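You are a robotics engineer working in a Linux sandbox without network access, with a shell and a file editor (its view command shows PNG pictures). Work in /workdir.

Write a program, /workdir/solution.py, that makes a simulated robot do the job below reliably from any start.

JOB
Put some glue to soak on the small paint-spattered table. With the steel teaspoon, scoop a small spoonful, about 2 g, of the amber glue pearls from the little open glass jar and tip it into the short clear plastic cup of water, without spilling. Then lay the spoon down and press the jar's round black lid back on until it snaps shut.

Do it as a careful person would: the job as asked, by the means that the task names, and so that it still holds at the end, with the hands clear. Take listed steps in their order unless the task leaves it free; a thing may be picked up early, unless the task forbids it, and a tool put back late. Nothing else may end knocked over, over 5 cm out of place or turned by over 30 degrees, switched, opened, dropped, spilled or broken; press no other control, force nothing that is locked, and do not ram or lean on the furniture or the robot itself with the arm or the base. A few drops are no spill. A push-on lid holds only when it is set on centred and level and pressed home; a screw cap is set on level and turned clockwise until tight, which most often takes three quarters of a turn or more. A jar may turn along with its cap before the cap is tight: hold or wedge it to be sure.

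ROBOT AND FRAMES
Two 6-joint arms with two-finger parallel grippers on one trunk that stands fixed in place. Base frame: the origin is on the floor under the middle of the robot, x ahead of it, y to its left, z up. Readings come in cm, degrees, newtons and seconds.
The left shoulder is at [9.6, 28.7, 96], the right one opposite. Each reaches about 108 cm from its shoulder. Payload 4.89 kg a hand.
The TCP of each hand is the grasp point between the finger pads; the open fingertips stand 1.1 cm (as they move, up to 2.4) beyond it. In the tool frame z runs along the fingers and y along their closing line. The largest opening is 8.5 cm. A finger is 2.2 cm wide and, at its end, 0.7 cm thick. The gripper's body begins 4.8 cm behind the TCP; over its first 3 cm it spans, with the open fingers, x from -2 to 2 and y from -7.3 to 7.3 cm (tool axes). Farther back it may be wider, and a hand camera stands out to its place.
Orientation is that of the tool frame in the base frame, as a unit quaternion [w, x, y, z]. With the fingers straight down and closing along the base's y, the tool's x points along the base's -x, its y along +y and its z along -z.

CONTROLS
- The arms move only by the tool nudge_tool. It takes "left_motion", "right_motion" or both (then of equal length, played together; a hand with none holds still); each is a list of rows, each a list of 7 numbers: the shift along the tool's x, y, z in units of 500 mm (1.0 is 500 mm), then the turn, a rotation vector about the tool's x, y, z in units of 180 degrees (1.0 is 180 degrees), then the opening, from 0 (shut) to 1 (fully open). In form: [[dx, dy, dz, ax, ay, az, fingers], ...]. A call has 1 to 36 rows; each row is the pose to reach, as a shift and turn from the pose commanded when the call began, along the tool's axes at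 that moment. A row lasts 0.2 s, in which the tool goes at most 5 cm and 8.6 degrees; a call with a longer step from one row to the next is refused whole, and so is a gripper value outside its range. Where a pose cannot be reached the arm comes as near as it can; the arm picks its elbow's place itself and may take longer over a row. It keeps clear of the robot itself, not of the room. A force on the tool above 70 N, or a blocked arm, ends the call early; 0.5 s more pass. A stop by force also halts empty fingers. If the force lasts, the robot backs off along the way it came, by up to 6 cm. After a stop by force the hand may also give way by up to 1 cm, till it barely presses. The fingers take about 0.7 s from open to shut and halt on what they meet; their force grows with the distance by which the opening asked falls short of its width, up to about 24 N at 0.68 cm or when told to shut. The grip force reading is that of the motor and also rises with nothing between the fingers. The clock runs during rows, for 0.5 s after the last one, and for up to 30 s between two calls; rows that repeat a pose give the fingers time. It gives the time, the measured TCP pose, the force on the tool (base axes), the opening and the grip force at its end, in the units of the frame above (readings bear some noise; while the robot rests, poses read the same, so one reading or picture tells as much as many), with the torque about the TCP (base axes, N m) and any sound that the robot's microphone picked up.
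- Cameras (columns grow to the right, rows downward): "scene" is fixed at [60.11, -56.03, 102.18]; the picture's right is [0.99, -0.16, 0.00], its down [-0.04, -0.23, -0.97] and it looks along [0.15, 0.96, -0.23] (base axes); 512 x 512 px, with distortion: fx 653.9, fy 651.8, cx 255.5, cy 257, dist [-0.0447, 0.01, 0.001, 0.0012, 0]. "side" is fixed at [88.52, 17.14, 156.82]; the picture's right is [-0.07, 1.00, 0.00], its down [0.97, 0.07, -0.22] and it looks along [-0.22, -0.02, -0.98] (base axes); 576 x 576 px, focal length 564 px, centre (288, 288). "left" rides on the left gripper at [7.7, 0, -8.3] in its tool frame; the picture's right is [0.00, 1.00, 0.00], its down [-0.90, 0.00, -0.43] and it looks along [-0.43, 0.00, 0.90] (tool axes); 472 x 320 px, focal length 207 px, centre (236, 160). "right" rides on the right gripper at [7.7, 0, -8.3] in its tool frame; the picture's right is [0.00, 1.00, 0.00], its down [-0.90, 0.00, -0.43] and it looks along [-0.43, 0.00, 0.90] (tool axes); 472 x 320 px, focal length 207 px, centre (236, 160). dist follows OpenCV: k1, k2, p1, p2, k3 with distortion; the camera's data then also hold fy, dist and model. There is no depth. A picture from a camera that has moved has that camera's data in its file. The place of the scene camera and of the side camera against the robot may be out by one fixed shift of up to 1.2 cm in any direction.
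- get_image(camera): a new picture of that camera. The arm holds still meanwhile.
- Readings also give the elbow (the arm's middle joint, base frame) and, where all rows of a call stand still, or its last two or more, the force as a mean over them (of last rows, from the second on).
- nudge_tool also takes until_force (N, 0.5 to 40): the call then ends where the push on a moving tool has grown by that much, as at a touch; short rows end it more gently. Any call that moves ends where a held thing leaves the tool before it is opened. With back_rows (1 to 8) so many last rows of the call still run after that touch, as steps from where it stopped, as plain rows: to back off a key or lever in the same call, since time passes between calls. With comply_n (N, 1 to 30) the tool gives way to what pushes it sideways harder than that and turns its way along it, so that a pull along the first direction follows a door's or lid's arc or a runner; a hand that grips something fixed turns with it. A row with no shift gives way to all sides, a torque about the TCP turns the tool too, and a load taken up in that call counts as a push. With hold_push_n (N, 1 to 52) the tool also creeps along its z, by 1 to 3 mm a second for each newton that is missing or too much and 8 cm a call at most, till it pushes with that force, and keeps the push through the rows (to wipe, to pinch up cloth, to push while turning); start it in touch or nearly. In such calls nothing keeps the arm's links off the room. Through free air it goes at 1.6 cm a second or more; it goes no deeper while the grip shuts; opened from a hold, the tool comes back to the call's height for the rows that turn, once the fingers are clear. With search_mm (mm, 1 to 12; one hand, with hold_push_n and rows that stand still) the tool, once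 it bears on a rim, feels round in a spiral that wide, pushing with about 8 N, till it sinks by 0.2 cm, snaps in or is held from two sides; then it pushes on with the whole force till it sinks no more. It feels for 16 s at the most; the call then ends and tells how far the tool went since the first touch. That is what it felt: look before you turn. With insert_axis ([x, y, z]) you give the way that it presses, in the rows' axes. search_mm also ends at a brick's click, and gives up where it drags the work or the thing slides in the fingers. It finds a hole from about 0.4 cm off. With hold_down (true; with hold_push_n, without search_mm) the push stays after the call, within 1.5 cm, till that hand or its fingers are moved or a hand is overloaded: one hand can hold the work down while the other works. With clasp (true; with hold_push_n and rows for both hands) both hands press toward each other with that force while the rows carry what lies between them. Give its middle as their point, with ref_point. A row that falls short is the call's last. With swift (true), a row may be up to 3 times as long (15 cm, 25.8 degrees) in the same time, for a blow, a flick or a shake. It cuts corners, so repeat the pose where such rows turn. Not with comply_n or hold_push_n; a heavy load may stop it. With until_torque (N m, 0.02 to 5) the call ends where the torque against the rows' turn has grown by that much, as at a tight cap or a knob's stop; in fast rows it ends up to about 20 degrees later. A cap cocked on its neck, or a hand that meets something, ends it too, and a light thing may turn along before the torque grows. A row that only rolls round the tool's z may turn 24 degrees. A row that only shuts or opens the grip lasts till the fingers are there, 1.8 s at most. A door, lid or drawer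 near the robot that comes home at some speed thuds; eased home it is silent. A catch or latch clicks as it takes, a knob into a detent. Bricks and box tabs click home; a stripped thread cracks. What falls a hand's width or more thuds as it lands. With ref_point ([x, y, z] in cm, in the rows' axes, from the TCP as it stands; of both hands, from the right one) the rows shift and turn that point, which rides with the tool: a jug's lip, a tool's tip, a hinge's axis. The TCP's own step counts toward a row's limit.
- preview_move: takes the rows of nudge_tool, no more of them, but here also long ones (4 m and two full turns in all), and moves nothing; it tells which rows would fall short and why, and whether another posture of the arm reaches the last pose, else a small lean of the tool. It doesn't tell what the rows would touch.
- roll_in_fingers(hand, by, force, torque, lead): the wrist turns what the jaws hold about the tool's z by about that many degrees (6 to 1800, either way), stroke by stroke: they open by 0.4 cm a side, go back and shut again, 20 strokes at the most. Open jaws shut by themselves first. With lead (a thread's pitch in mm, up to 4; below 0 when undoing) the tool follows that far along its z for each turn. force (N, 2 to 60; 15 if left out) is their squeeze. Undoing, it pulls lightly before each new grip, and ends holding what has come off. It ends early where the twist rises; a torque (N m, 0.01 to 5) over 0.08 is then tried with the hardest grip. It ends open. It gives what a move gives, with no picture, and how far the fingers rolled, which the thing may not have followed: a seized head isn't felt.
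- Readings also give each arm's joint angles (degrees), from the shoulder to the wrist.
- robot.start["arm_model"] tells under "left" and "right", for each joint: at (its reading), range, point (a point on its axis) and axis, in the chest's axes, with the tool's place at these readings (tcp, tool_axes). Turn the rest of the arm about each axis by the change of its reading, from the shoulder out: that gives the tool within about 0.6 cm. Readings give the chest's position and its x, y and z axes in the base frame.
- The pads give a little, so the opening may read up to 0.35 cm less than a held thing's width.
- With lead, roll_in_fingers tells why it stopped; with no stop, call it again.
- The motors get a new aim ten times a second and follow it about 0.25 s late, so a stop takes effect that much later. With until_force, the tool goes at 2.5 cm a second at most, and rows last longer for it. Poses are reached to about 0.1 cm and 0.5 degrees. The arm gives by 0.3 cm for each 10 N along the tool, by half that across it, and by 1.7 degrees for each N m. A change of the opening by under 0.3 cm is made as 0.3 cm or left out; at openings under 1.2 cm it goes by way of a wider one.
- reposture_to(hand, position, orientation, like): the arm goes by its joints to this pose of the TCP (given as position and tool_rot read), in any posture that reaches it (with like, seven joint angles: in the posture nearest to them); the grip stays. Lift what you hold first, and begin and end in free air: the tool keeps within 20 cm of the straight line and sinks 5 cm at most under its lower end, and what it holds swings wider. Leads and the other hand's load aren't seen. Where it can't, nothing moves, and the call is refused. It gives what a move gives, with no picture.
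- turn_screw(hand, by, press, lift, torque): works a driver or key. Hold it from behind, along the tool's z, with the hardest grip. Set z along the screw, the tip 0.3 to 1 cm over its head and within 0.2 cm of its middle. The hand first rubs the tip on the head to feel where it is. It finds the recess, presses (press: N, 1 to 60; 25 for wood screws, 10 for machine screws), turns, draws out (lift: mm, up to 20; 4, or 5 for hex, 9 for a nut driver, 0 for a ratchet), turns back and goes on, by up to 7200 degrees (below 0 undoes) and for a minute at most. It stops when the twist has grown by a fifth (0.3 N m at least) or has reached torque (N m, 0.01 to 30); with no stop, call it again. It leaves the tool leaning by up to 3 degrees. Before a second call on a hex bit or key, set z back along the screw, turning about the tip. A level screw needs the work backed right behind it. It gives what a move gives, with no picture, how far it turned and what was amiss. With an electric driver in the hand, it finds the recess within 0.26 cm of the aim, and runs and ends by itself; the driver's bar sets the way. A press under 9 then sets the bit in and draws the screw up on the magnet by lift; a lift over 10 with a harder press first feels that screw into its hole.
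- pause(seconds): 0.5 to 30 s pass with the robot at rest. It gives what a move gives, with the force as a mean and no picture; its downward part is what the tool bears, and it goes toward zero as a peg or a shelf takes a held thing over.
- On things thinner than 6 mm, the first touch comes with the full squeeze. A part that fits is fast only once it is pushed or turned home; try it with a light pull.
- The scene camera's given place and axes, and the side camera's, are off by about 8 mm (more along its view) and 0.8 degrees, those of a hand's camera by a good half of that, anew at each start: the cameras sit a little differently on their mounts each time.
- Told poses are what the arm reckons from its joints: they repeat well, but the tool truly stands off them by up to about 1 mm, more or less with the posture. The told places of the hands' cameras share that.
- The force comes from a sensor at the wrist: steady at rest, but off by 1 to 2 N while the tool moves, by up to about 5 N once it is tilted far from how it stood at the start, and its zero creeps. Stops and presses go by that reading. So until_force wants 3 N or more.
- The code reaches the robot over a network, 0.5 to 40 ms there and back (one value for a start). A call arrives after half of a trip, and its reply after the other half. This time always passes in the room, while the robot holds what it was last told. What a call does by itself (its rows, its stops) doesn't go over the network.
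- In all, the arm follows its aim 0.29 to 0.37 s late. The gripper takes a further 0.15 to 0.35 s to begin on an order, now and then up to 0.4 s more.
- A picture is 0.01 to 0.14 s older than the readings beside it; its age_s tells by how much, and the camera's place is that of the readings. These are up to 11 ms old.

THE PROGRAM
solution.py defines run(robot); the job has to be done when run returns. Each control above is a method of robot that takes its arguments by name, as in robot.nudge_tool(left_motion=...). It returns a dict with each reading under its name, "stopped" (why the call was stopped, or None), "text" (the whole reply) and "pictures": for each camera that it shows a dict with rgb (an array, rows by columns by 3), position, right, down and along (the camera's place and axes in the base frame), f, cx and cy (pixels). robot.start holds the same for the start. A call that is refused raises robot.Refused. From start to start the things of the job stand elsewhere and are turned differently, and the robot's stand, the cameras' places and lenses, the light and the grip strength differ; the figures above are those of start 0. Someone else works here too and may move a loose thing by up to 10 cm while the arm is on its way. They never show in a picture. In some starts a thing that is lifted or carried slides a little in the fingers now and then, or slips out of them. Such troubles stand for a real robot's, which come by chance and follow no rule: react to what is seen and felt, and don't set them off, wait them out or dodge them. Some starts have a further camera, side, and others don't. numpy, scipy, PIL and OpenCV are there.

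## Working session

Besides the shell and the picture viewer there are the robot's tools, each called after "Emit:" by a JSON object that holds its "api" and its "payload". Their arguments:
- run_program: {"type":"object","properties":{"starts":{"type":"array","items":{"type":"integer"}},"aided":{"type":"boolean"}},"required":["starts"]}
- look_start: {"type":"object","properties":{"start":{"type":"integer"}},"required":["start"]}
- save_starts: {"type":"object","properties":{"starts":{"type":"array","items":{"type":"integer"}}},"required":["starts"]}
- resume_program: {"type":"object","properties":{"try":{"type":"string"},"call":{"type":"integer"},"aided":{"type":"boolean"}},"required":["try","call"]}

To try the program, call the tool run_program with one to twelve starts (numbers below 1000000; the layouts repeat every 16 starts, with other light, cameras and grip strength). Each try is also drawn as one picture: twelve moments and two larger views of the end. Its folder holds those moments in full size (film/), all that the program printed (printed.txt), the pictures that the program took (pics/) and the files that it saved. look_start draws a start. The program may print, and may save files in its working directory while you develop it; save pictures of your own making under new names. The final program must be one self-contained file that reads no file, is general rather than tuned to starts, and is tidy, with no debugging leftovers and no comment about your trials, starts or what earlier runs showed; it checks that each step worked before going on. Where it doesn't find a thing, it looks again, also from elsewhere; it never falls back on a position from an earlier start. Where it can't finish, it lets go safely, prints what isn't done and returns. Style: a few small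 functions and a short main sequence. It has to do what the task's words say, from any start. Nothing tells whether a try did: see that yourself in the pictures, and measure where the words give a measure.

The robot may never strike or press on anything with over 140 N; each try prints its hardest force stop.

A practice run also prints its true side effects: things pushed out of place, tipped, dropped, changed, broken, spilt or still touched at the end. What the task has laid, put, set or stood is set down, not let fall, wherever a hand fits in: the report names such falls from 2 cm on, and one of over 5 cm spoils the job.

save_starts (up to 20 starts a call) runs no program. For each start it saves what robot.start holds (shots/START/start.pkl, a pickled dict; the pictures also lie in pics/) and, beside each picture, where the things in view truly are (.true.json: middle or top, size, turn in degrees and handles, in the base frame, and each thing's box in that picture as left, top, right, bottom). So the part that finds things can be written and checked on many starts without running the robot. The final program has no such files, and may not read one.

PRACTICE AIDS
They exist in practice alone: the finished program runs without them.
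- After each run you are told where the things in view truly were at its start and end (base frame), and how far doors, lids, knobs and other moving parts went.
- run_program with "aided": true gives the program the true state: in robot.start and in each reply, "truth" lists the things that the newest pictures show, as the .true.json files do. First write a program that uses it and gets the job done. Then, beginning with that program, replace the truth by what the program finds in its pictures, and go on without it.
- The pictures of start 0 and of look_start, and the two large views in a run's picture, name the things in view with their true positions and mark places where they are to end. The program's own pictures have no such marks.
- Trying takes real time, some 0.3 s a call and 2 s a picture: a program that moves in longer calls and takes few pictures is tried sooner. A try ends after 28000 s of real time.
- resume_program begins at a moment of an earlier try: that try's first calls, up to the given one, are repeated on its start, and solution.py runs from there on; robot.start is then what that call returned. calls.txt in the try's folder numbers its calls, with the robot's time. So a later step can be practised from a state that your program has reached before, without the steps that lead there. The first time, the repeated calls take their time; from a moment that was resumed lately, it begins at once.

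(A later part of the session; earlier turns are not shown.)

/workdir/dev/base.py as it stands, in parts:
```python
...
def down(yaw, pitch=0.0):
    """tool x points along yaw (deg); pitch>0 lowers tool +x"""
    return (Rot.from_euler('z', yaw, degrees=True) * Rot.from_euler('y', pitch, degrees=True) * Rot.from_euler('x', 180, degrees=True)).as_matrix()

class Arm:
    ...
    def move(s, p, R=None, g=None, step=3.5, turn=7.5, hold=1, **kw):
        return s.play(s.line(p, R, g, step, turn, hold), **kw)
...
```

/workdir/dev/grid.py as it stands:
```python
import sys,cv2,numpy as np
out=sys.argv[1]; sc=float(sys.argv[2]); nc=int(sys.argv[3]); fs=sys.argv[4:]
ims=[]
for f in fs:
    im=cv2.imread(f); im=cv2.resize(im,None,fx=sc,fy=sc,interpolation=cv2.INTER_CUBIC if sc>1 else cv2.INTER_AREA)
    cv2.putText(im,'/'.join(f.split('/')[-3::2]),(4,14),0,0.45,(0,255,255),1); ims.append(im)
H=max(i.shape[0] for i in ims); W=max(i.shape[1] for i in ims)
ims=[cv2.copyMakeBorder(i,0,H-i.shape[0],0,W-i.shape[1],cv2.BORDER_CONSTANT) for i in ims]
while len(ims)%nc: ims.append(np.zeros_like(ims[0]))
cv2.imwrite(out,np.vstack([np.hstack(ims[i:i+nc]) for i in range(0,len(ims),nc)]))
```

View /workdir/v.png

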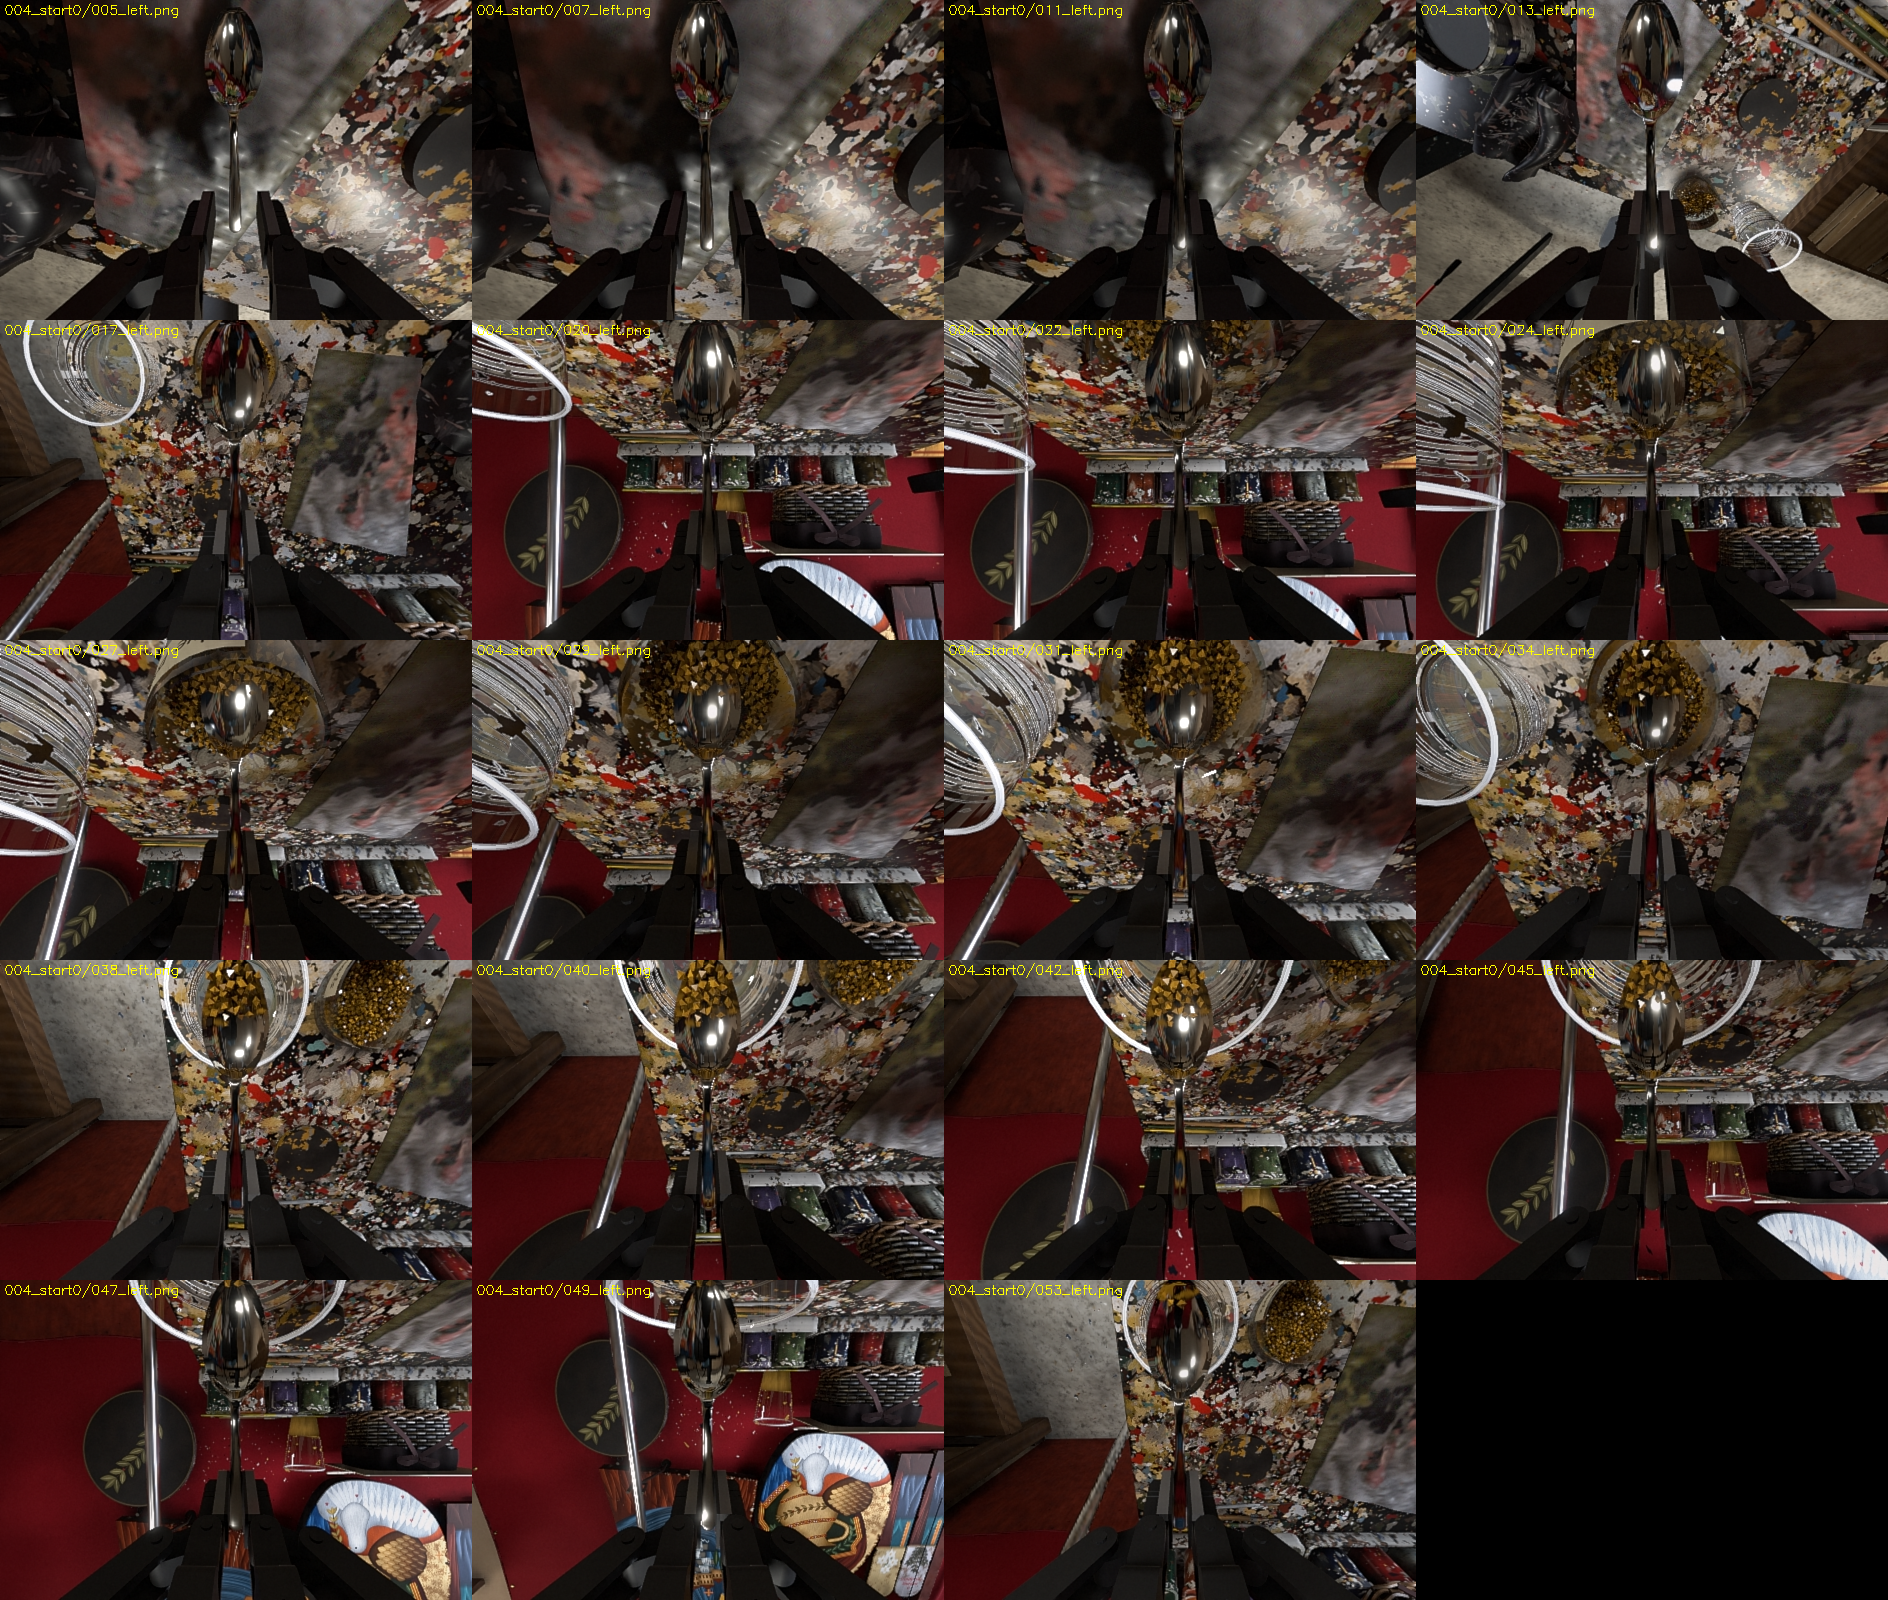

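```bash
cd /workdir; cat runs/004_start0/calls.txt | tr '\n' ';'; python3 - <<'E'
import cv2,numpy as np,glob
fs=['029','031','034','038','042','045','047','053']
ims=[cv2.resize(cv2.imread(f'runs/004_start0/pics/{f}_left.png')[0:135,175:295],None,fx=4,fy=4,interpolation=cv2.INTER_CUBIC) for f in fs]
im=np.vstack([np.hstack(ims[:4]),np.hstack(ims[4:])])
cv2.imwrite('v.png',(255*(im/255)**.7).astype(np.uint8))
f=sorted(glob.glob('runs/004_start0/pics/*side.png'))[-1]
cv2.imwrite('v2.png',cv2.resize(cv2.imread(f)[280:420,200:380],None,fx=5,fy=5,interpolation=cv2.INTER_CUBIC))
E
```

```text
1 3.5 s nudge_tool;2 6.2 s nudge_tool;3 8.0 s nudge_tool;4 8.0 s get_image;5 11.0 s nudge_tool;6 11.0 s get_image;7 12.1 s nudge_tool;8 14.3 s nudge_tool;9 14.3 s get_image;10 17.0 s nudge_tool;11 17.0 s get_image;12 19.9 s nudge_tool;13 22.9 s nudge_tool;14 22.9 s get_image;15 25.4 s nudge_tool;16 25.4 s get_image;17 27.8 s nudge_tool;18 27.9 s get_image;19 30.3 s nudge_tool;20 30.3 s get_image;21 32.6 s nudge_tool;22 32.6 s get_image;23 34.5 s nudge_tool;24 34.5 s get_image;25 36.7 s nudge_tool;26 36.7 s get_image;27 39.2 s nudge_tool;28 39.2 s get_image;29 41.9 s nudge_tool;30 46.9 s nudge_tool;31 47.0 s get_image;32 49.2 s nudge_tool;33 49.2 s get_image;34 51.3 s nudge_tool;35 51.3 s get_image;36 53.3 s nudge_tool;37 53.3 s get_image;38 55.4 s nudge_tool;39 55.4 s get_image;40 57.5 s nudge_tool;41 57.5 s get_image;42 59.5 s nudge_tool;43 61.6 s nudge_tool;44 61.6 s get_image;45 61.6 s get_image;
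```

View /workdir/v.png

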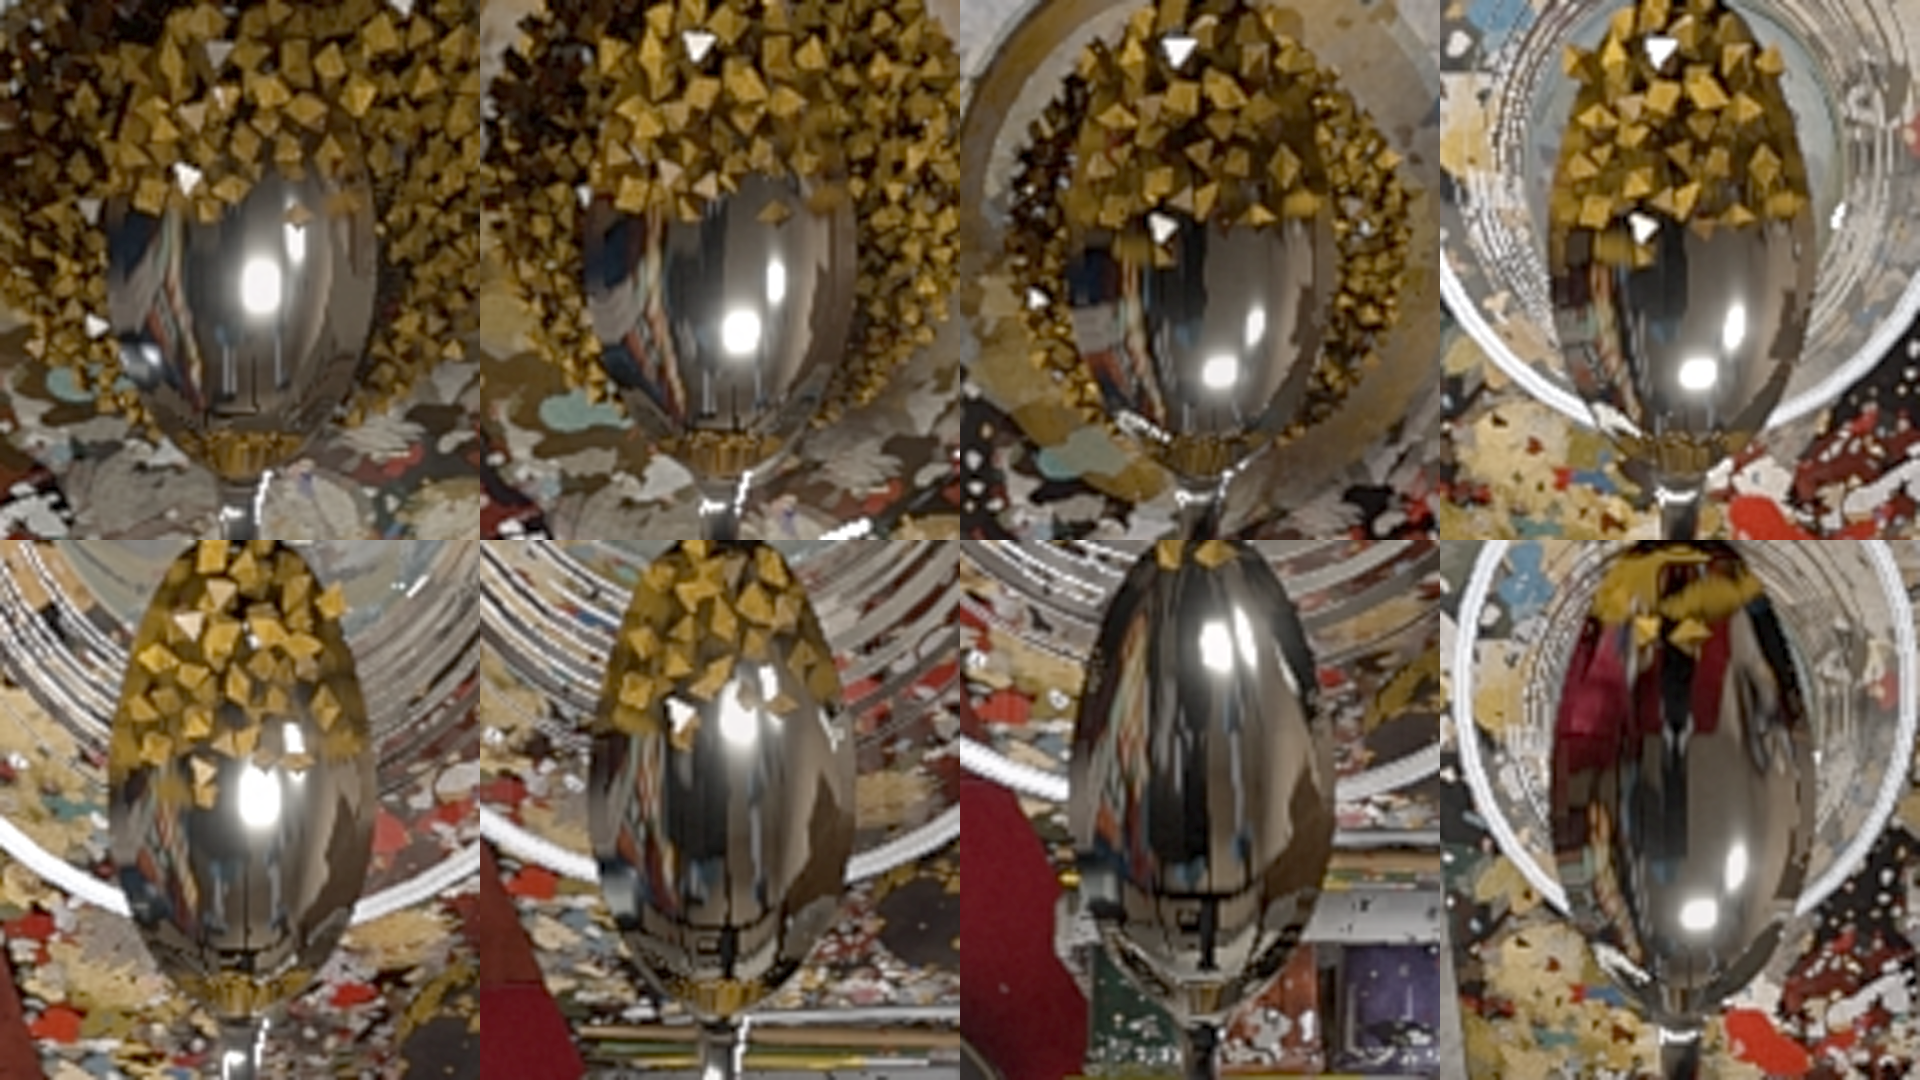

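```bash
cd /workdir; cat > dev/exp2.py <<'E'

def run(robot):
    a = Arm(robot, 'left'); a.grip = 0
    shots = []
    def shot(name, cam='left'):
        r = robot.get_image(camera=cam)
        print(name, a.p, a.r['stopped'], a.width, a.force, a.r['left_joint angles'])
        shots.append((name, r['pictures'][cam], a.p, a.R))
    tip = np.array([10.0, 0, 68.81 - 67.42])
    Y = 180; d = np.array([-1.0, 0, 0])
    def pose(o, s, z, th):
        R = down(Y, th)
        return np.array([o[0], o[1], z]) + s * d - R @ tip, R
    c = [80, 33]
    a.move(*pose(c, 0, 77, 0), step=.7, turn=2); shot('cup')
    a.move(*pose([82, 33], 0, 72, 10), step=.5, turn=3)
    for th in (30, 45, 60, 75):
        a.move(*pose([82+(th-30)/15, 33], 0, 68 if th < 70 else 69.5, th), step=.5, turn=3); shot('tip%d' % th)
    a.move(*pose([85, 33], 0, 76, 60))
    a.move([86, 30, 72], down(180, 0)); shot('end'); shot('end', 'side')
    pickle.dump(shots, open('shots.pkl', 'wb'))
E
cat dev/base.py dev/exp2.py > solution.py
```

```text
(no output)
```

Emit:
{"api": "resume_program", "payload": {"try": "runs/004_start0", "call": 29, "aided": true}}

```text
start 0: the program ran to its end; ended at 61 s after 15 calls; force stops 0; side effects: spoon is still touched; something was spilt; picture: runs/005_start0/film.png
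truly, at the start (base frame, cm): teaspoon middle [87.2, 32.5, 67.1], turned 25.0 degrees; glue pearls jar middle [77.7, 21.0, 68.5], turned -48.0 degrees; plastic water cup middle [78.0, 11.0, 69.9], turned -90.0 degrees; square-headed lily slat middle [60.6, 65.9, 98.2], turned 0.0 degrees; coppered lily slat middle [52.5, 65.9, 97.9], turned 0.0 degrees; pale lily slat middle [69.1, 65.9, 98.1], turned 0.0 degrees; water lily slat middle [44.5, 65.9, 97.9], turned 0.0 degrees; paint rag middle [78.3, 45.6, 67.9], its own corners [[70.0, 44.1, 65.7], [83.7, 41.1, 66.4], [86.0, 46.0, 66.4], [73.0, 49.4, 66.1]], 36% lying open; grape slat middle [77.9, 65.9, 98.0], turned 0.0 degrees; laurel slat middle [36.8, 65.8, 97.6], turned 0.0 degrees; rinsing mug middle [86.0, 52.4, 69.6], turned 135.0 degrees; plastic palette middle [89.3, 37.0, 66.2], turned -90.0 degrees; silvered olive slat middle [29.0, 65.8, 97.5], turned 0.0 degrees
truly, at the end (base frame, cm): teaspoon middle [83.0, 29.9, 70.2], turned 180.0 degrees; glue pearls jar middle [77.7, 21.0, 68.5], turned -48.0 degrees; plastic water cup middle [78.0, 11.0, 69.9], turned -90.0 degrees; plastic palette middle [89.3, 36.9, 66.2], turned -90.0 degrees; glue pearls lid middle [93.0, 19.0, 66.6], turned -90.0 degrees; paint rag middle [78.3, 45.6, 67.9], its own corners [[70.0, 44.1, 65.7], [83.7, 41.1, 66.4], [86.0, 46.0, 66.4], [73.0, 49.4, 66.1]], 36% lying open; fine brush middle [100.9, 17.7, 66.2], turned 94.0 degrees; rinsing mug middle [86.0, 52.4, 69.6], turned 135.0 degrees; fine brush middle [102.8, 15.4, 66.4], turned 87.0 degrees; dark blue pot lid middle [109.6, 33.3, 73.6], turned -92.0 degrees; dark blue paint pot middle [109.6, 33.3, 70.6], turned -92.0 degrees; green earth pot lid middle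 [109.6, 25.6, 73.6], turned -88.0 degrees; green earth paint pot middle [109.6, 25.6, 70.6], turned -88.0 degrees; fine brush middle [104.3, 14.9, 66.3], turned 87.0 degrees; red paint pot middle [109.6, 39.2, 70.6], turned -89.0 degrees; violet pot lid middle [109.6, 19.7, 73.6], turned -91.0 degrees
cup [90.01 33.   78.38] None 0.85 [ 0.1  0.  -0.1] [-3.0, 60.3, 0.0, 51.3, 111.8, 89.9, -2.9]
tip30 [90.01 33.01 74.22] None 0.85 [-0.3 -0.1  0.8] [-3.5, 57.4, 0.0, 79.4, 166.6, 88.4, -3.2]
tip45 [89.02 33.03 76.08] None 0.85 [-1.2  0.4  1.2] [-3.9, 57.9, 0.0, 87.8, 190.7, 87.1, -2.7]
tip60 [87.85 32.93 77.32] None 0.85 [-1.4  0.   1.6] [-4.1, 62.1, 0.0, 91.4, 213.3, 86.3, -2.0]
tip75 [86.2  32.99 79.52] None 0.85 [-2.3  0.4  2.6] [-4.4, 66.9, 0.0, 91.8, 233.5, 85.8, -1.3]
end [86.   30.04 71.93] None 0.85 [ 0.4 -0.1 -0.1] [-1.1, 59.8, 0.0, 63.0, 123.1, 89.9, -1.1]
end [86.   30.04 71.93] None 0.85 [ 0.4 -0.1 -0.1] [-1.1, 59.8, 0.0, 63.0, 123.1, 89.9, -1.1]
```

```bash
cd /workdir; ls runs/005_start0/pics; python3 dev/grid.py v.png 2 2 $(ls runs/005_start0/pics/*left.png | tail -4)
```

```text
039_left.json
039_left.png
042_left.json
042_left.png
045_left.json
045_left.png
047_left.json
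047_left.png
049_left.json
049_left.png
053_left.json
053_left.png
054_side.json
054_side.png
```

View /workdir/v.png

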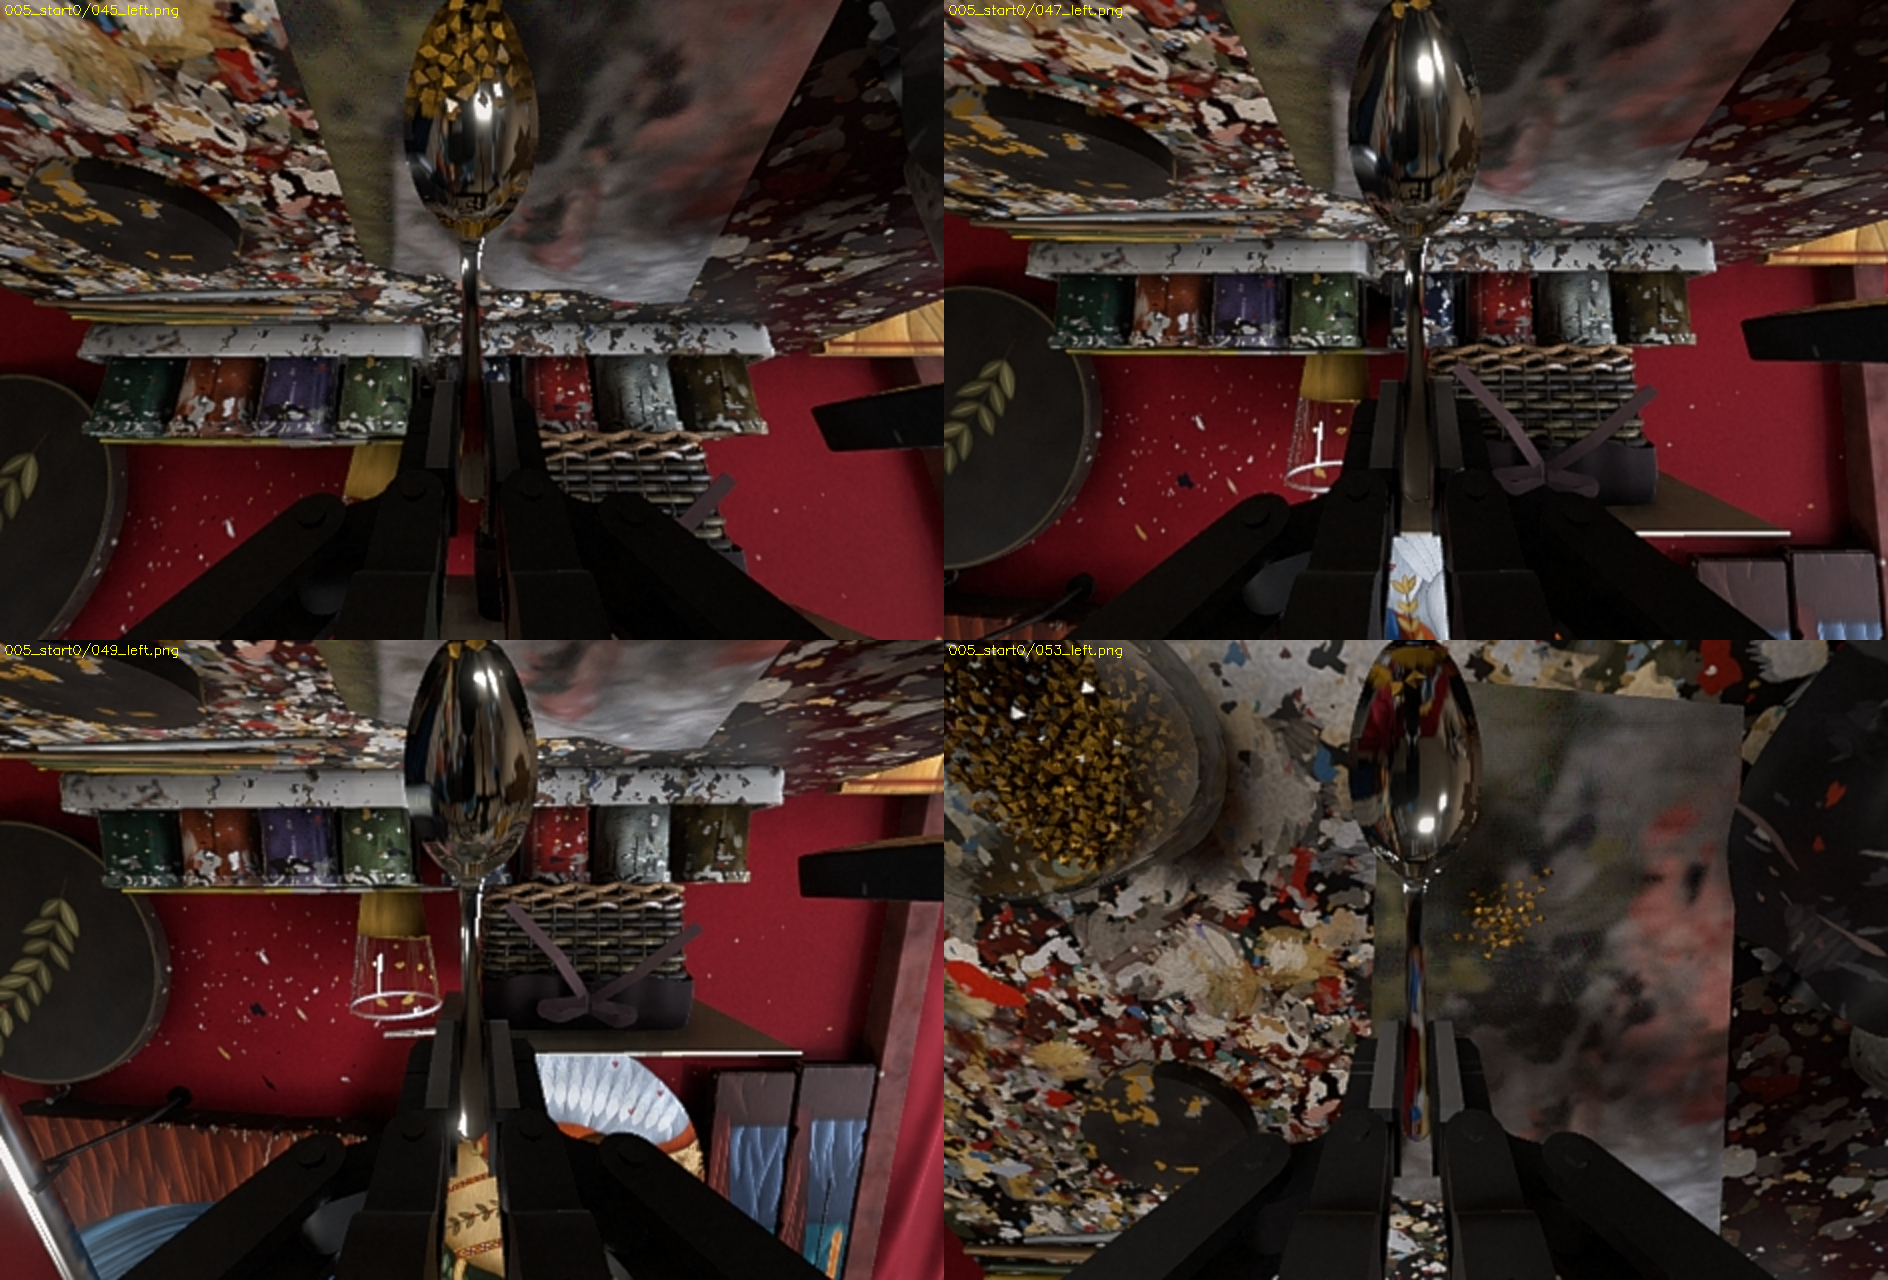

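```bash
cd /workdir; cat > dev/exp3.py <<'E'

def run(robot):
    a = Arm(robot, 'left')
    T = {t['name']: t for t in robot.start['truth']}
    shots = []
    def shot(name, cam='left'):
        r = robot.get_image(camera=cam)
        print(name, a.p, a.width, a.force, a.r['left_joint angles'], a.r['text'].split('chest axes')[1].split('\n')[1:])
        for t in r['truth']:
            if t['name'] in ('glue pearls lid', 'glue pearls jar'): 
                print('    ', {k: v for k, v in t.items() if k not in ('box',)}); T[t['name']] = t
        shots.append((name, r['pictures'][cam], a.p, a.R))
    a.move([85, 22, 85], down(180))
    a.move([93, 19, 76], down(180)); shot('over')
    l = np.array(T['glue pearls lid']['centre']); j = np.array(T['glue pearls jar']['centre'])
    a.move([l[0], l[1], 69], down(180)); shot('pre')
    a.move([l[0], l[1], 66], down(180), step=0.3, until_force=4); shot('touch')
    a.move(a.p + [0, 0, 0.6]); 
    a.move(a.p, g=0.75, hold=5); shot('grip'); print(a.r['text'])
    a.move([l[0], l[1], 77], down(180), step=2); shot('lift')
    a.move([j[0], j[1], 77], down(180), step=2); shot('over')
    a.move([j[0], j[1], 73.5], down(180), step=2); shot('over2')
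    a.move([j[0], j[1], 70], down(180), step=0.2, until_force=4); shot('set')
    a.move(a.p, g=1, hold=4); shot('open')
    a.move([j[0], j[1], 78], down(180), step=2); shot('up')
    a.move([j[0], j[1], 78], down(180), g=0.3, hold=4)
    a.move([j[0], j[1], 70], down(180), step=0.4, until_force=4); shot('touch')
    for f in (10, 20, 30, 40, 50):
        a.move(a.p, hold=6, hold_push_n=f); shot('press%d' % f)
    a.move([j[0], j[1], 78], down(180), step=2); shot('up')
    pickle.dump(shots, open('shots.pkl', 'wb'))
E
cat dev/base.py dev/exp3.py > solution.py
```

```text
(no output)
```

Emit:
{"api": "run_program", "payload": {"starts": [0], "aided": true}}

```text
start 0: the program ran to its end; ended at 41 s after 37 calls; force stops 0; side effects: none; picture: runs/006_start0/film.png
truly, at the start (base frame, cm): teaspoon middle [87.2, 32.5, 67.1], turned 25.0 degrees; glue pearls jar middle [77.7, 21.0, 68.5], turned -48.0 degrees; plastic water cup middle [78.0, 11.0, 69.9], turned -90.0 degrees; square-headed lily slat middle [60.6, 65.9, 98.2], turned 0.0 degrees; coppered lily slat middle [52.5, 65.9, 97.9], turned 0.0 degrees; pale lily slat middle [69.1, 65.9, 98.1], turned 0.0 degrees; water lily slat middle [44.5, 65.9, 97.9], turned 0.0 degrees; paint rag middle [78.3, 45.6, 67.9], its own corners [[70.0, 44.1, 65.7], [83.7, 41.1, 66.4], [86.0, 46.0, 66.4], [73.0, 49.4, 66.1]], 36% lying open; grape slat middle [77.9, 65.9, 98.0], turned 0.0 degrees; laurel slat middle [36.8, 65.8, 97.6], turned 0.0 degrees; rinsing mug middle [86.0, 52.4, 69.6], turned 135.0 degrees; plastic palette middle [89.3, 37.0, 66.2], turned -90.0 degrees; silvered olive slat middle [29.0, 65.8, 97.5], turned 0.0 degrees
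truly, at the end (base frame, cm): teaspoon middle [87.2, 32.5, 67.1], turned 25.0 degrees; glue pearls jar middle [77.7, 20.9, 68.5], turned -48.0 degrees; plastic water cup middle [78.0, 11.0, 69.9], turned -90.0 degrees; glue pearls lid middle [77.7, 20.9, 70.8], turned -90.0 degrees; plastic palette middle [89.3, 37.0, 66.2], turned -90.0 degrees; fine brush middle [100.9, 17.7, 66.2], turned 94.0 degrees; paint rag middle [78.3, 45.6, 67.9], its own corners [[70.0, 44.1, 65.7], [83.7, 41.1, 66.4], [86.0, 46.0, 66.4], [73.0, 49.4, 66.1]], 36% lying open; fine brush middle [102.8, 15.4, 66.4], turned 87.0 degrees; fine brush middle [104.3, 14.9, 66.3], turned 87.0 degrees; fine brush middle [105.5, 13.2, 66.3], turned 87.0 degrees; violet pot lid middle [109.6, 19.7, 73.6], turned -91.0 degrees; green earth pot lid middle [109.6, 25.6, 73.6], turned -88.0 degrees; violet paint pot middle [109.6, 19.7, 70.6], turned -91.0 degrees; rinsing mug middle [86.0, 52.4, 69.6], turned 135.0 degrees; green earth paint pot middle [109.6, 25.6, 70.6], turned -88.0 degrees; red ochre pot lid middle [109.6, 13.7, 73.6], turned -89.0 degrees
'glue pearls lid', 'centre': [77.7, 20.9, 71.2], 'size': [7.3, 7.3, 1.1], 'yaw': -90.0, 'tilt': 7, 'foot_top_z': [70.2, 72.2]}
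press10 [77.79 20.99 73.74] 2.55 [-0.4 -0.3 10. ] [6.0, 51.3, 0.0, 77.8, 129.1, 90.0, 6.0] []
     {'name': 'glue pearls jar', 'centre': [77.7, 21.0, 68.5], 'size': [6.8, 6.8, 5.0], 'yaw': -48.0, 'tilt': 0, 'foot_top_z': [66.0, 71.0]}
     {'name': 'glue pearls lid', 'centre': [77.7, 21.0, 70.9], 'size': [7.3, 7.3, 1.1], 'yaw': -90.0, 'tilt': 0, 'foot_top_z': [70.3, 71.4]}
press20 [77.8  20.97 73.71] 2.65 [-3.5  0.1 19.4] [6.0, 51.3, 0.0, 77.8, 129.3, 90.1, 6.1] []
     {'name': 'glue pearls jar', 'centre': [77.7, 21.0, 68.5], 'size': [6.8, 6.8, 5.0], 'yaw': -48.0, 'tilt': 0, 'foot_top_z': [66.0, 71.0]}
     {'name': 'glue pearls lid', 'centre': [77.8, 21.0, 70.9], 'size': [7.3, 7.3, 1.1], 'yaw': -90.0, 'tilt': 0, 'foot_top_z': [70.3, 71.4]}
press30 [77.84 21.03 73.47] 3.08 [-5.2  1.8 26.7] [5.9, 51.6, 0.0, 77.7, 129.4, 89.8, 6.0] ['heard: snap']
     {'name': 'glue pearls jar', 'centre': [77.7, 20.9, 68.5], 'size': [6.8, 6.8, 5.0], 'yaw': -48.0, 'tilt': 0, 'foot_top_z': [66.0, 71.0]}
     {'name': 'glue pearls lid', 'centre': [77.7, 20.9, 70.8], 'size': [7.3, 7.3, 1.1], 'yaw': -90.0, 'tilt': 0, 'foot_top_z': [70.2, 71.3]}
press40 [77.86 21.01 73.51] 2.8 [-10.6   2.5  41.3] [5.9, 51.6, 0.0, 77.7, 129.6, 90.0, 6.0] []
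     {'name': 'glue pearls jar', 'centre': [77.7, 20.9, 68.5], 'size': [6.8, 6.8, 5.0], 'yaw': -48.0, 'tilt': 0, 'foot_top_z': [66.0, 71.0]}
     {'name': 'glue pearls lid', 'centre': [77.7, 20.9, 70.8], 'size': [7.3, 7.3, 1.1], 'yaw': -90.0, 'tilt': 0, 'foot_top_z': [70.2, 71.3]}
press50 [77.89 21.01 73.36] 3.45 [-12.6   3.   50.6] [6.0, 51.8, 0.0, 77.6, 129.6, 90.1, 6.1] []
     {'name': 'glue pearls jar', 'centre': [77.8, 20.9, 68.5], 'size': [6.8, 6.8, 5.0], 'yaw': -48.0, 'tilt': 0, 'foot_top_z': [66.0, 71.0]}
     {'name': 'glue pearls lid', 'centre': [77.8, 20.9, 70.8], 'size': [7.3, 7.3, 1.1], 'yaw': -90.0, 'tilt': 0, 'foot_top_z': [70.2, 71.3]}
up [77.55 21.04 75.48] 1.93 [ 0.1  0.2 -0.3] [5.9, 49.5, 0.0, 78.1, 127.5, 89.7, 6.0] ['stopped in row 4 (left hand): the held thing left the tool; the commanded pose is now the measured one']
     {'name': 'glue pearls jar', 'centre': [77.7, 20.9, 68.5], 'size': [6.8, 6.8, 5.0], 'yaw': -48.0, 'tilt': 0, 'foot_top_z': [66.0, 71.0]}
     {'name': 'glue pearls lid', 'centre': [77.7, 20.9, 70.8], 'size': [7.3, 7.3, 1.1], 'yaw': -90.0, 'tilt': 0, 'foot_top_z': [70.2, 71.3]}
```

```bash
cd /workdir; cut -c1-230 runs/006_start0/printed.txt | grep -v "^right\|^chest" | head -52; python3 dev/grid.py v.png 1 4 $(ls runs/006_start0/pics/*left.png | tail -n +2 | head -12)
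```

```text
over [93.01 19.06 76.  ] 8.53 [-0.2 -0.2 -0.4] [6.2, 72.9, 0.0, 29.3, 102.3, 90.0, 6.3] []
     {'name': 'glue pearls jar', 'centre': [77.7, 21.0, 68.5], 'size': [6.8, 6.8, 5.0], 'yaw': -48.0, 'tilt': 0, 'foot_top_z': [66.0, 71.0]}
     {'name': 'glue pearls lid', 'centre': [93.0, 19.0, 66.6], 'size': [7.3, 7.3, 1.1], 'yaw': -90.0, 'tilt': 0, 'foot_top_z': [66.0, 67.1]}
pre [93.04 18.96 69.01] 8.53 [-0.1  0.1  0.3] [6.3, 78.0, 0.0, 29.3, 107.4, 90.0, 6.3] []
     {'name': 'glue pearls jar', 'centre': [77.7, 21.0, 68.5], 'size': [6.8, 6.8, 5.0], 'yaw': -48.0, 'tilt': 0, 'foot_top_z': [66.0, 71.0]}
     {'name': 'glue pearls lid', 'centre': [93.0, 19.0, 66.6], 'size': [7.3, 7.3, 1.1], 'yaw': -90.0, 'tilt': 0, 'foot_top_z': [66.0, 67.1]}
touch [93.   18.93 67.03] 8.53 [-0.3  0.3  0.5] [6.3, 79.6, 0.0, 28.9, 108.6, 90.1, 6.4] ["stopped in row 9 (left hand): the force on the tool changed by as much as was asked; the commanded pose now lies on the row's line, as far 
     {'name': 'glue pearls jar', 'centre': [77.7, 21.0, 68.5], 'size': [6.8, 6.8, 5.0], 'yaw': -48.0, 'tilt': 0, 'foot_top_z': [66.0, 71.0]}
     {'name': 'glue pearls lid', 'centre': [93.0, 19.0, 66.6], 'size': [7.3, 7.3, 1.1], 'yaw': -90.0, 'tilt': 0, 'foot_top_z': [66.0, 67.1]}
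grip [93.   18.95 67.68] 7.25 [-0.3  0.4 -0.5] [6.3, 79.0, 0.0, 29.2, 108.3, 90.0, 6.3] []
     {'name': 'glue pearls jar', 'centre': [77.7, 21.0, 68.5], 'size': [6.8, 6.8, 5.0], 'yaw': -48.0, 'tilt': 0, 'foot_top_z': [66.0, 71.0]}
     {'name': 'glue pearls lid', 'centre': [93.0, 18.8, 66.6], 'size': [7.3, 7.3, 1.1], 'yaw': -90.0, 'tilt': 0, 'foot_top_z': [66.0, 67.1]}
time: 11.9
left_position: [93.0, 18.95, 67.68]
left_tool_rot: [0.001, -0.001, 1.0, 0.0]
left_contact_force: [-0.3, 0.4, -0.5]
left_mean force: [-0.06, 0.26, -0.08]
left_wrist_torque: [-0.06, -0.05, -0.01]
left_width: 7.25
left_grasp_force: 23.3
left_joint angles: [6.3, 79.0, 0.0, 29.2, 108.3, 90.0, 6.3]
left_elbow: [47.4, 36.7, 104.09]
left joints allow a turn about the tool's z of: [180.0, -170.0]
lift [93.08 19.03 76.97] 7.25 [ 0.1  0.5 -0.4] [6.2, 73.0, 0.0, 27.6, 100.3, 90.0, 5.8] []
     {'name': 'glue pearls jar', 'centre': [77.7, 21.0, 68.5], 'size': [6.8, 6.8, 5.0], 'yaw': -48.0, 'tilt': 0, 'foot_top_z': [66.0, 71.0]}
     {'name': 'glue pearls lid', 'centre': [93.1, 18.9, 75.9], 'size': [7.3, 7.3, 1.1], 'yaw': -91.0, 'tilt': 0, 'foot_top_z': [75.3, 76.5]}
over [77.64 20.95 76.93] 7.25 [ 0.2 -0.2 -0.6] [6.0, 48.4, 0.0, 77.7, 126.1, 90.0, 6.1] []
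     {'name': 'glue pearls jar', 'centre': [77.7, 21.0, 68.5], 'size': [6.8, 6.8, 5.0], 'yaw': -48.0, 'tilt': 0, 'foot_top_z': [66.0, 71.0]}
     {'name': 'glue pearls lid', 'centre': [77.6, 20.9, 75.8], 'size': [7.3, 7.3, 1.1], 'yaw': -90.0, 'tilt': 0, 'foot_top_z': [75.2, 76.4]}
over2 [77.71 21.06 73.51] 7.25 [ 0.4 -0.6  0.1] [5.9, 51.2, 0.0, 78.3, 129.9, 90.0, 6.0] []
     {'name': 'glue pearls jar', 'centre': [77.7, 21.0, 68.5], 'size': [6.8, 6.8, 5.0], 'yaw': -48.0, 'tilt': 0, 'foot_top_z': [66.0, 71.0]}
     {'name': 'glue pearls lid', 'centre': [77.7, 20.9, 72.4], 'size': [7.3, 7.3, 1.1], 'yaw': -90.0, 'tilt': 0, 'foot_top_z': [71.8, 73.0]}
set [77.74 20.98 72.68] 7.25 [ 0.  -0.3  0.5] [6.0, 52.0, 0.0, 78.3, 130.6, 90.0, 6.1] ["stopped in row 7 (left hand): the force on the tool changed by as much as was asked; the commanded pose now lies on the row's line, as far al
     {'name': 'glue pearls jar', 'centre': [77.7, 21.0, 68.5], 'size': [6.8, 6.8, 5.0], 'yaw': -48.0, 'tilt': 0, 'foot_top_z': [66.0, 71.0]}
     {'name': 'glue pearls lid', 'centre': [77.8, 20.9, 71.6], 'size': [7.3, 7.3, 1.1], 'yaw': -90.0, 'tilt': 0, 'foot_top_z': [71.0, 72.1]}
open [77.74 20.98 72.69] 8.53 [-0.4  0.4  0.2] [6.0, 52.1, 0.0, 77.8, 129.8, 90.0, 6.1] []
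     {'name': 'glue pearls jar', 'centre': [77.7, 21.0, 68.5], 'size': [6.8, 6.8, 5.0], 'yaw': -48.0, 'tilt': 0, 'foot_top_z': [66.0, 71.0]}
     {'name': 'glue pearls lid', 'centre': [77.7, 20.9, 71.2], 'size': [7.3, 7.3, 1.1], 'yaw': -90.0, 'tilt': 7, 'foot_top_z': [70.2, 72.2]}
up [77.68 20.99 77.96] 8.53 [ 0.1  0.1 -0.4] [6.0, 47.5, 0.0, 77.8, 125.6, 90.0, 6.0] []
     {'name': 'glue pearls jar', 'centre': [77.7, 21.0, 68.5], 'size': [6.8, 6.8, 5.0], 'yaw': -48.0, 'tilt': 0, 'foot_top_z': [66.0, 71.0]}
     {'name': 'glue pearls lid', 'centre': [77.7, 20.9, 71.2], 'size': [7.3, 7.3, 1.1], 'yaw': -90.0, 'tilt': 7, 'foot_top_z': [70.2, 72.2]}
touch [77.74 20.99 74.3 ] 2.55 [ 0.1 -0.1  1.4] [6.0, 50.7, 0.0, 77.6, 128.1, 90.1, 6.1] ["stopped in row 12 (left hand): the force on the tool changed by as much as was asked; the commanded pose now lies on the row's line, as far
     {'name': 'glue pearls jar', 'centre': [77.7, 21.0, 68.5], 'size': [6.8, 6.8, 5.0], 'yaw': -48.0, 'tilt': 0, 'foot_top_z': [66.0, 71.0]}
     {'name': 'glue pearls lid', 'centre': [77.7, 20.9, 71.2], 'size': [7.3, 7.3, 1.1], 'yaw': -90.0, 'tilt': 7, 'foot_top_z': [70.2, 72.2]}
press10 [77.79 20.99 73.74] 2.55 [-0.4 -0.3 10. ] [6.0, 51.3, 0.0, 77.8, 129.1, 90.0, 6.0] []
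     {'name': 'glue pearls jar', 'centre': [77.7, 21.0, 68.5], 'size': [6.8, 6.8, 5.0], 'yaw': -48.0, 'tilt': 0, 'foot_top_z': [66.0, 71.0]}
     {'name': 'glue pearls lid', 'centre': [77.7, 21.0, 70.9], 'size': [7.3, 7.3, 1.1], 'yaw': -90.0, 'tilt': 0, 'foot_top_z': [70.3, 71.4]}
press20 [77.8  20.97 73.71] 2.65 [-3.5  0.1 19.4] [6.0, 51.3, 0.0, 77.8, 129.3, 90.1, 6.1] []
     {'name': 'glue pearls jar', 'centre': [77.7, 21.0, 68.5], 'size': [6.8, 6.8, 5.0], 'yaw': -48.0, 'tilt': 0, 'foot_top_z': [66.0, 71.0]}
     {'name': 'glue pearls lid', 'centre': [77.8, 21.0, 70.9], 'size': [7.3, 7.3, 1.1], 'yaw': -90.0, 'tilt': 0, 'foot_top_z': [70.3, 71.4]}
press30 [77.84 21.03 73.47] 3.08 [-5.2  1.8 26.7] [5.9, 51.6, 0.0, 77.7, 129.4, 89.8, 6.0] ['heard: snap']
     {'name': 'glue pearls jar', 'centre': [77.7, 20.9, 68.5], 'size': [6.8, 6.8, 5.0], 'yaw': -48.0, 'tilt': 0, 'foot_top_z': [66.0, 71.0]}
```

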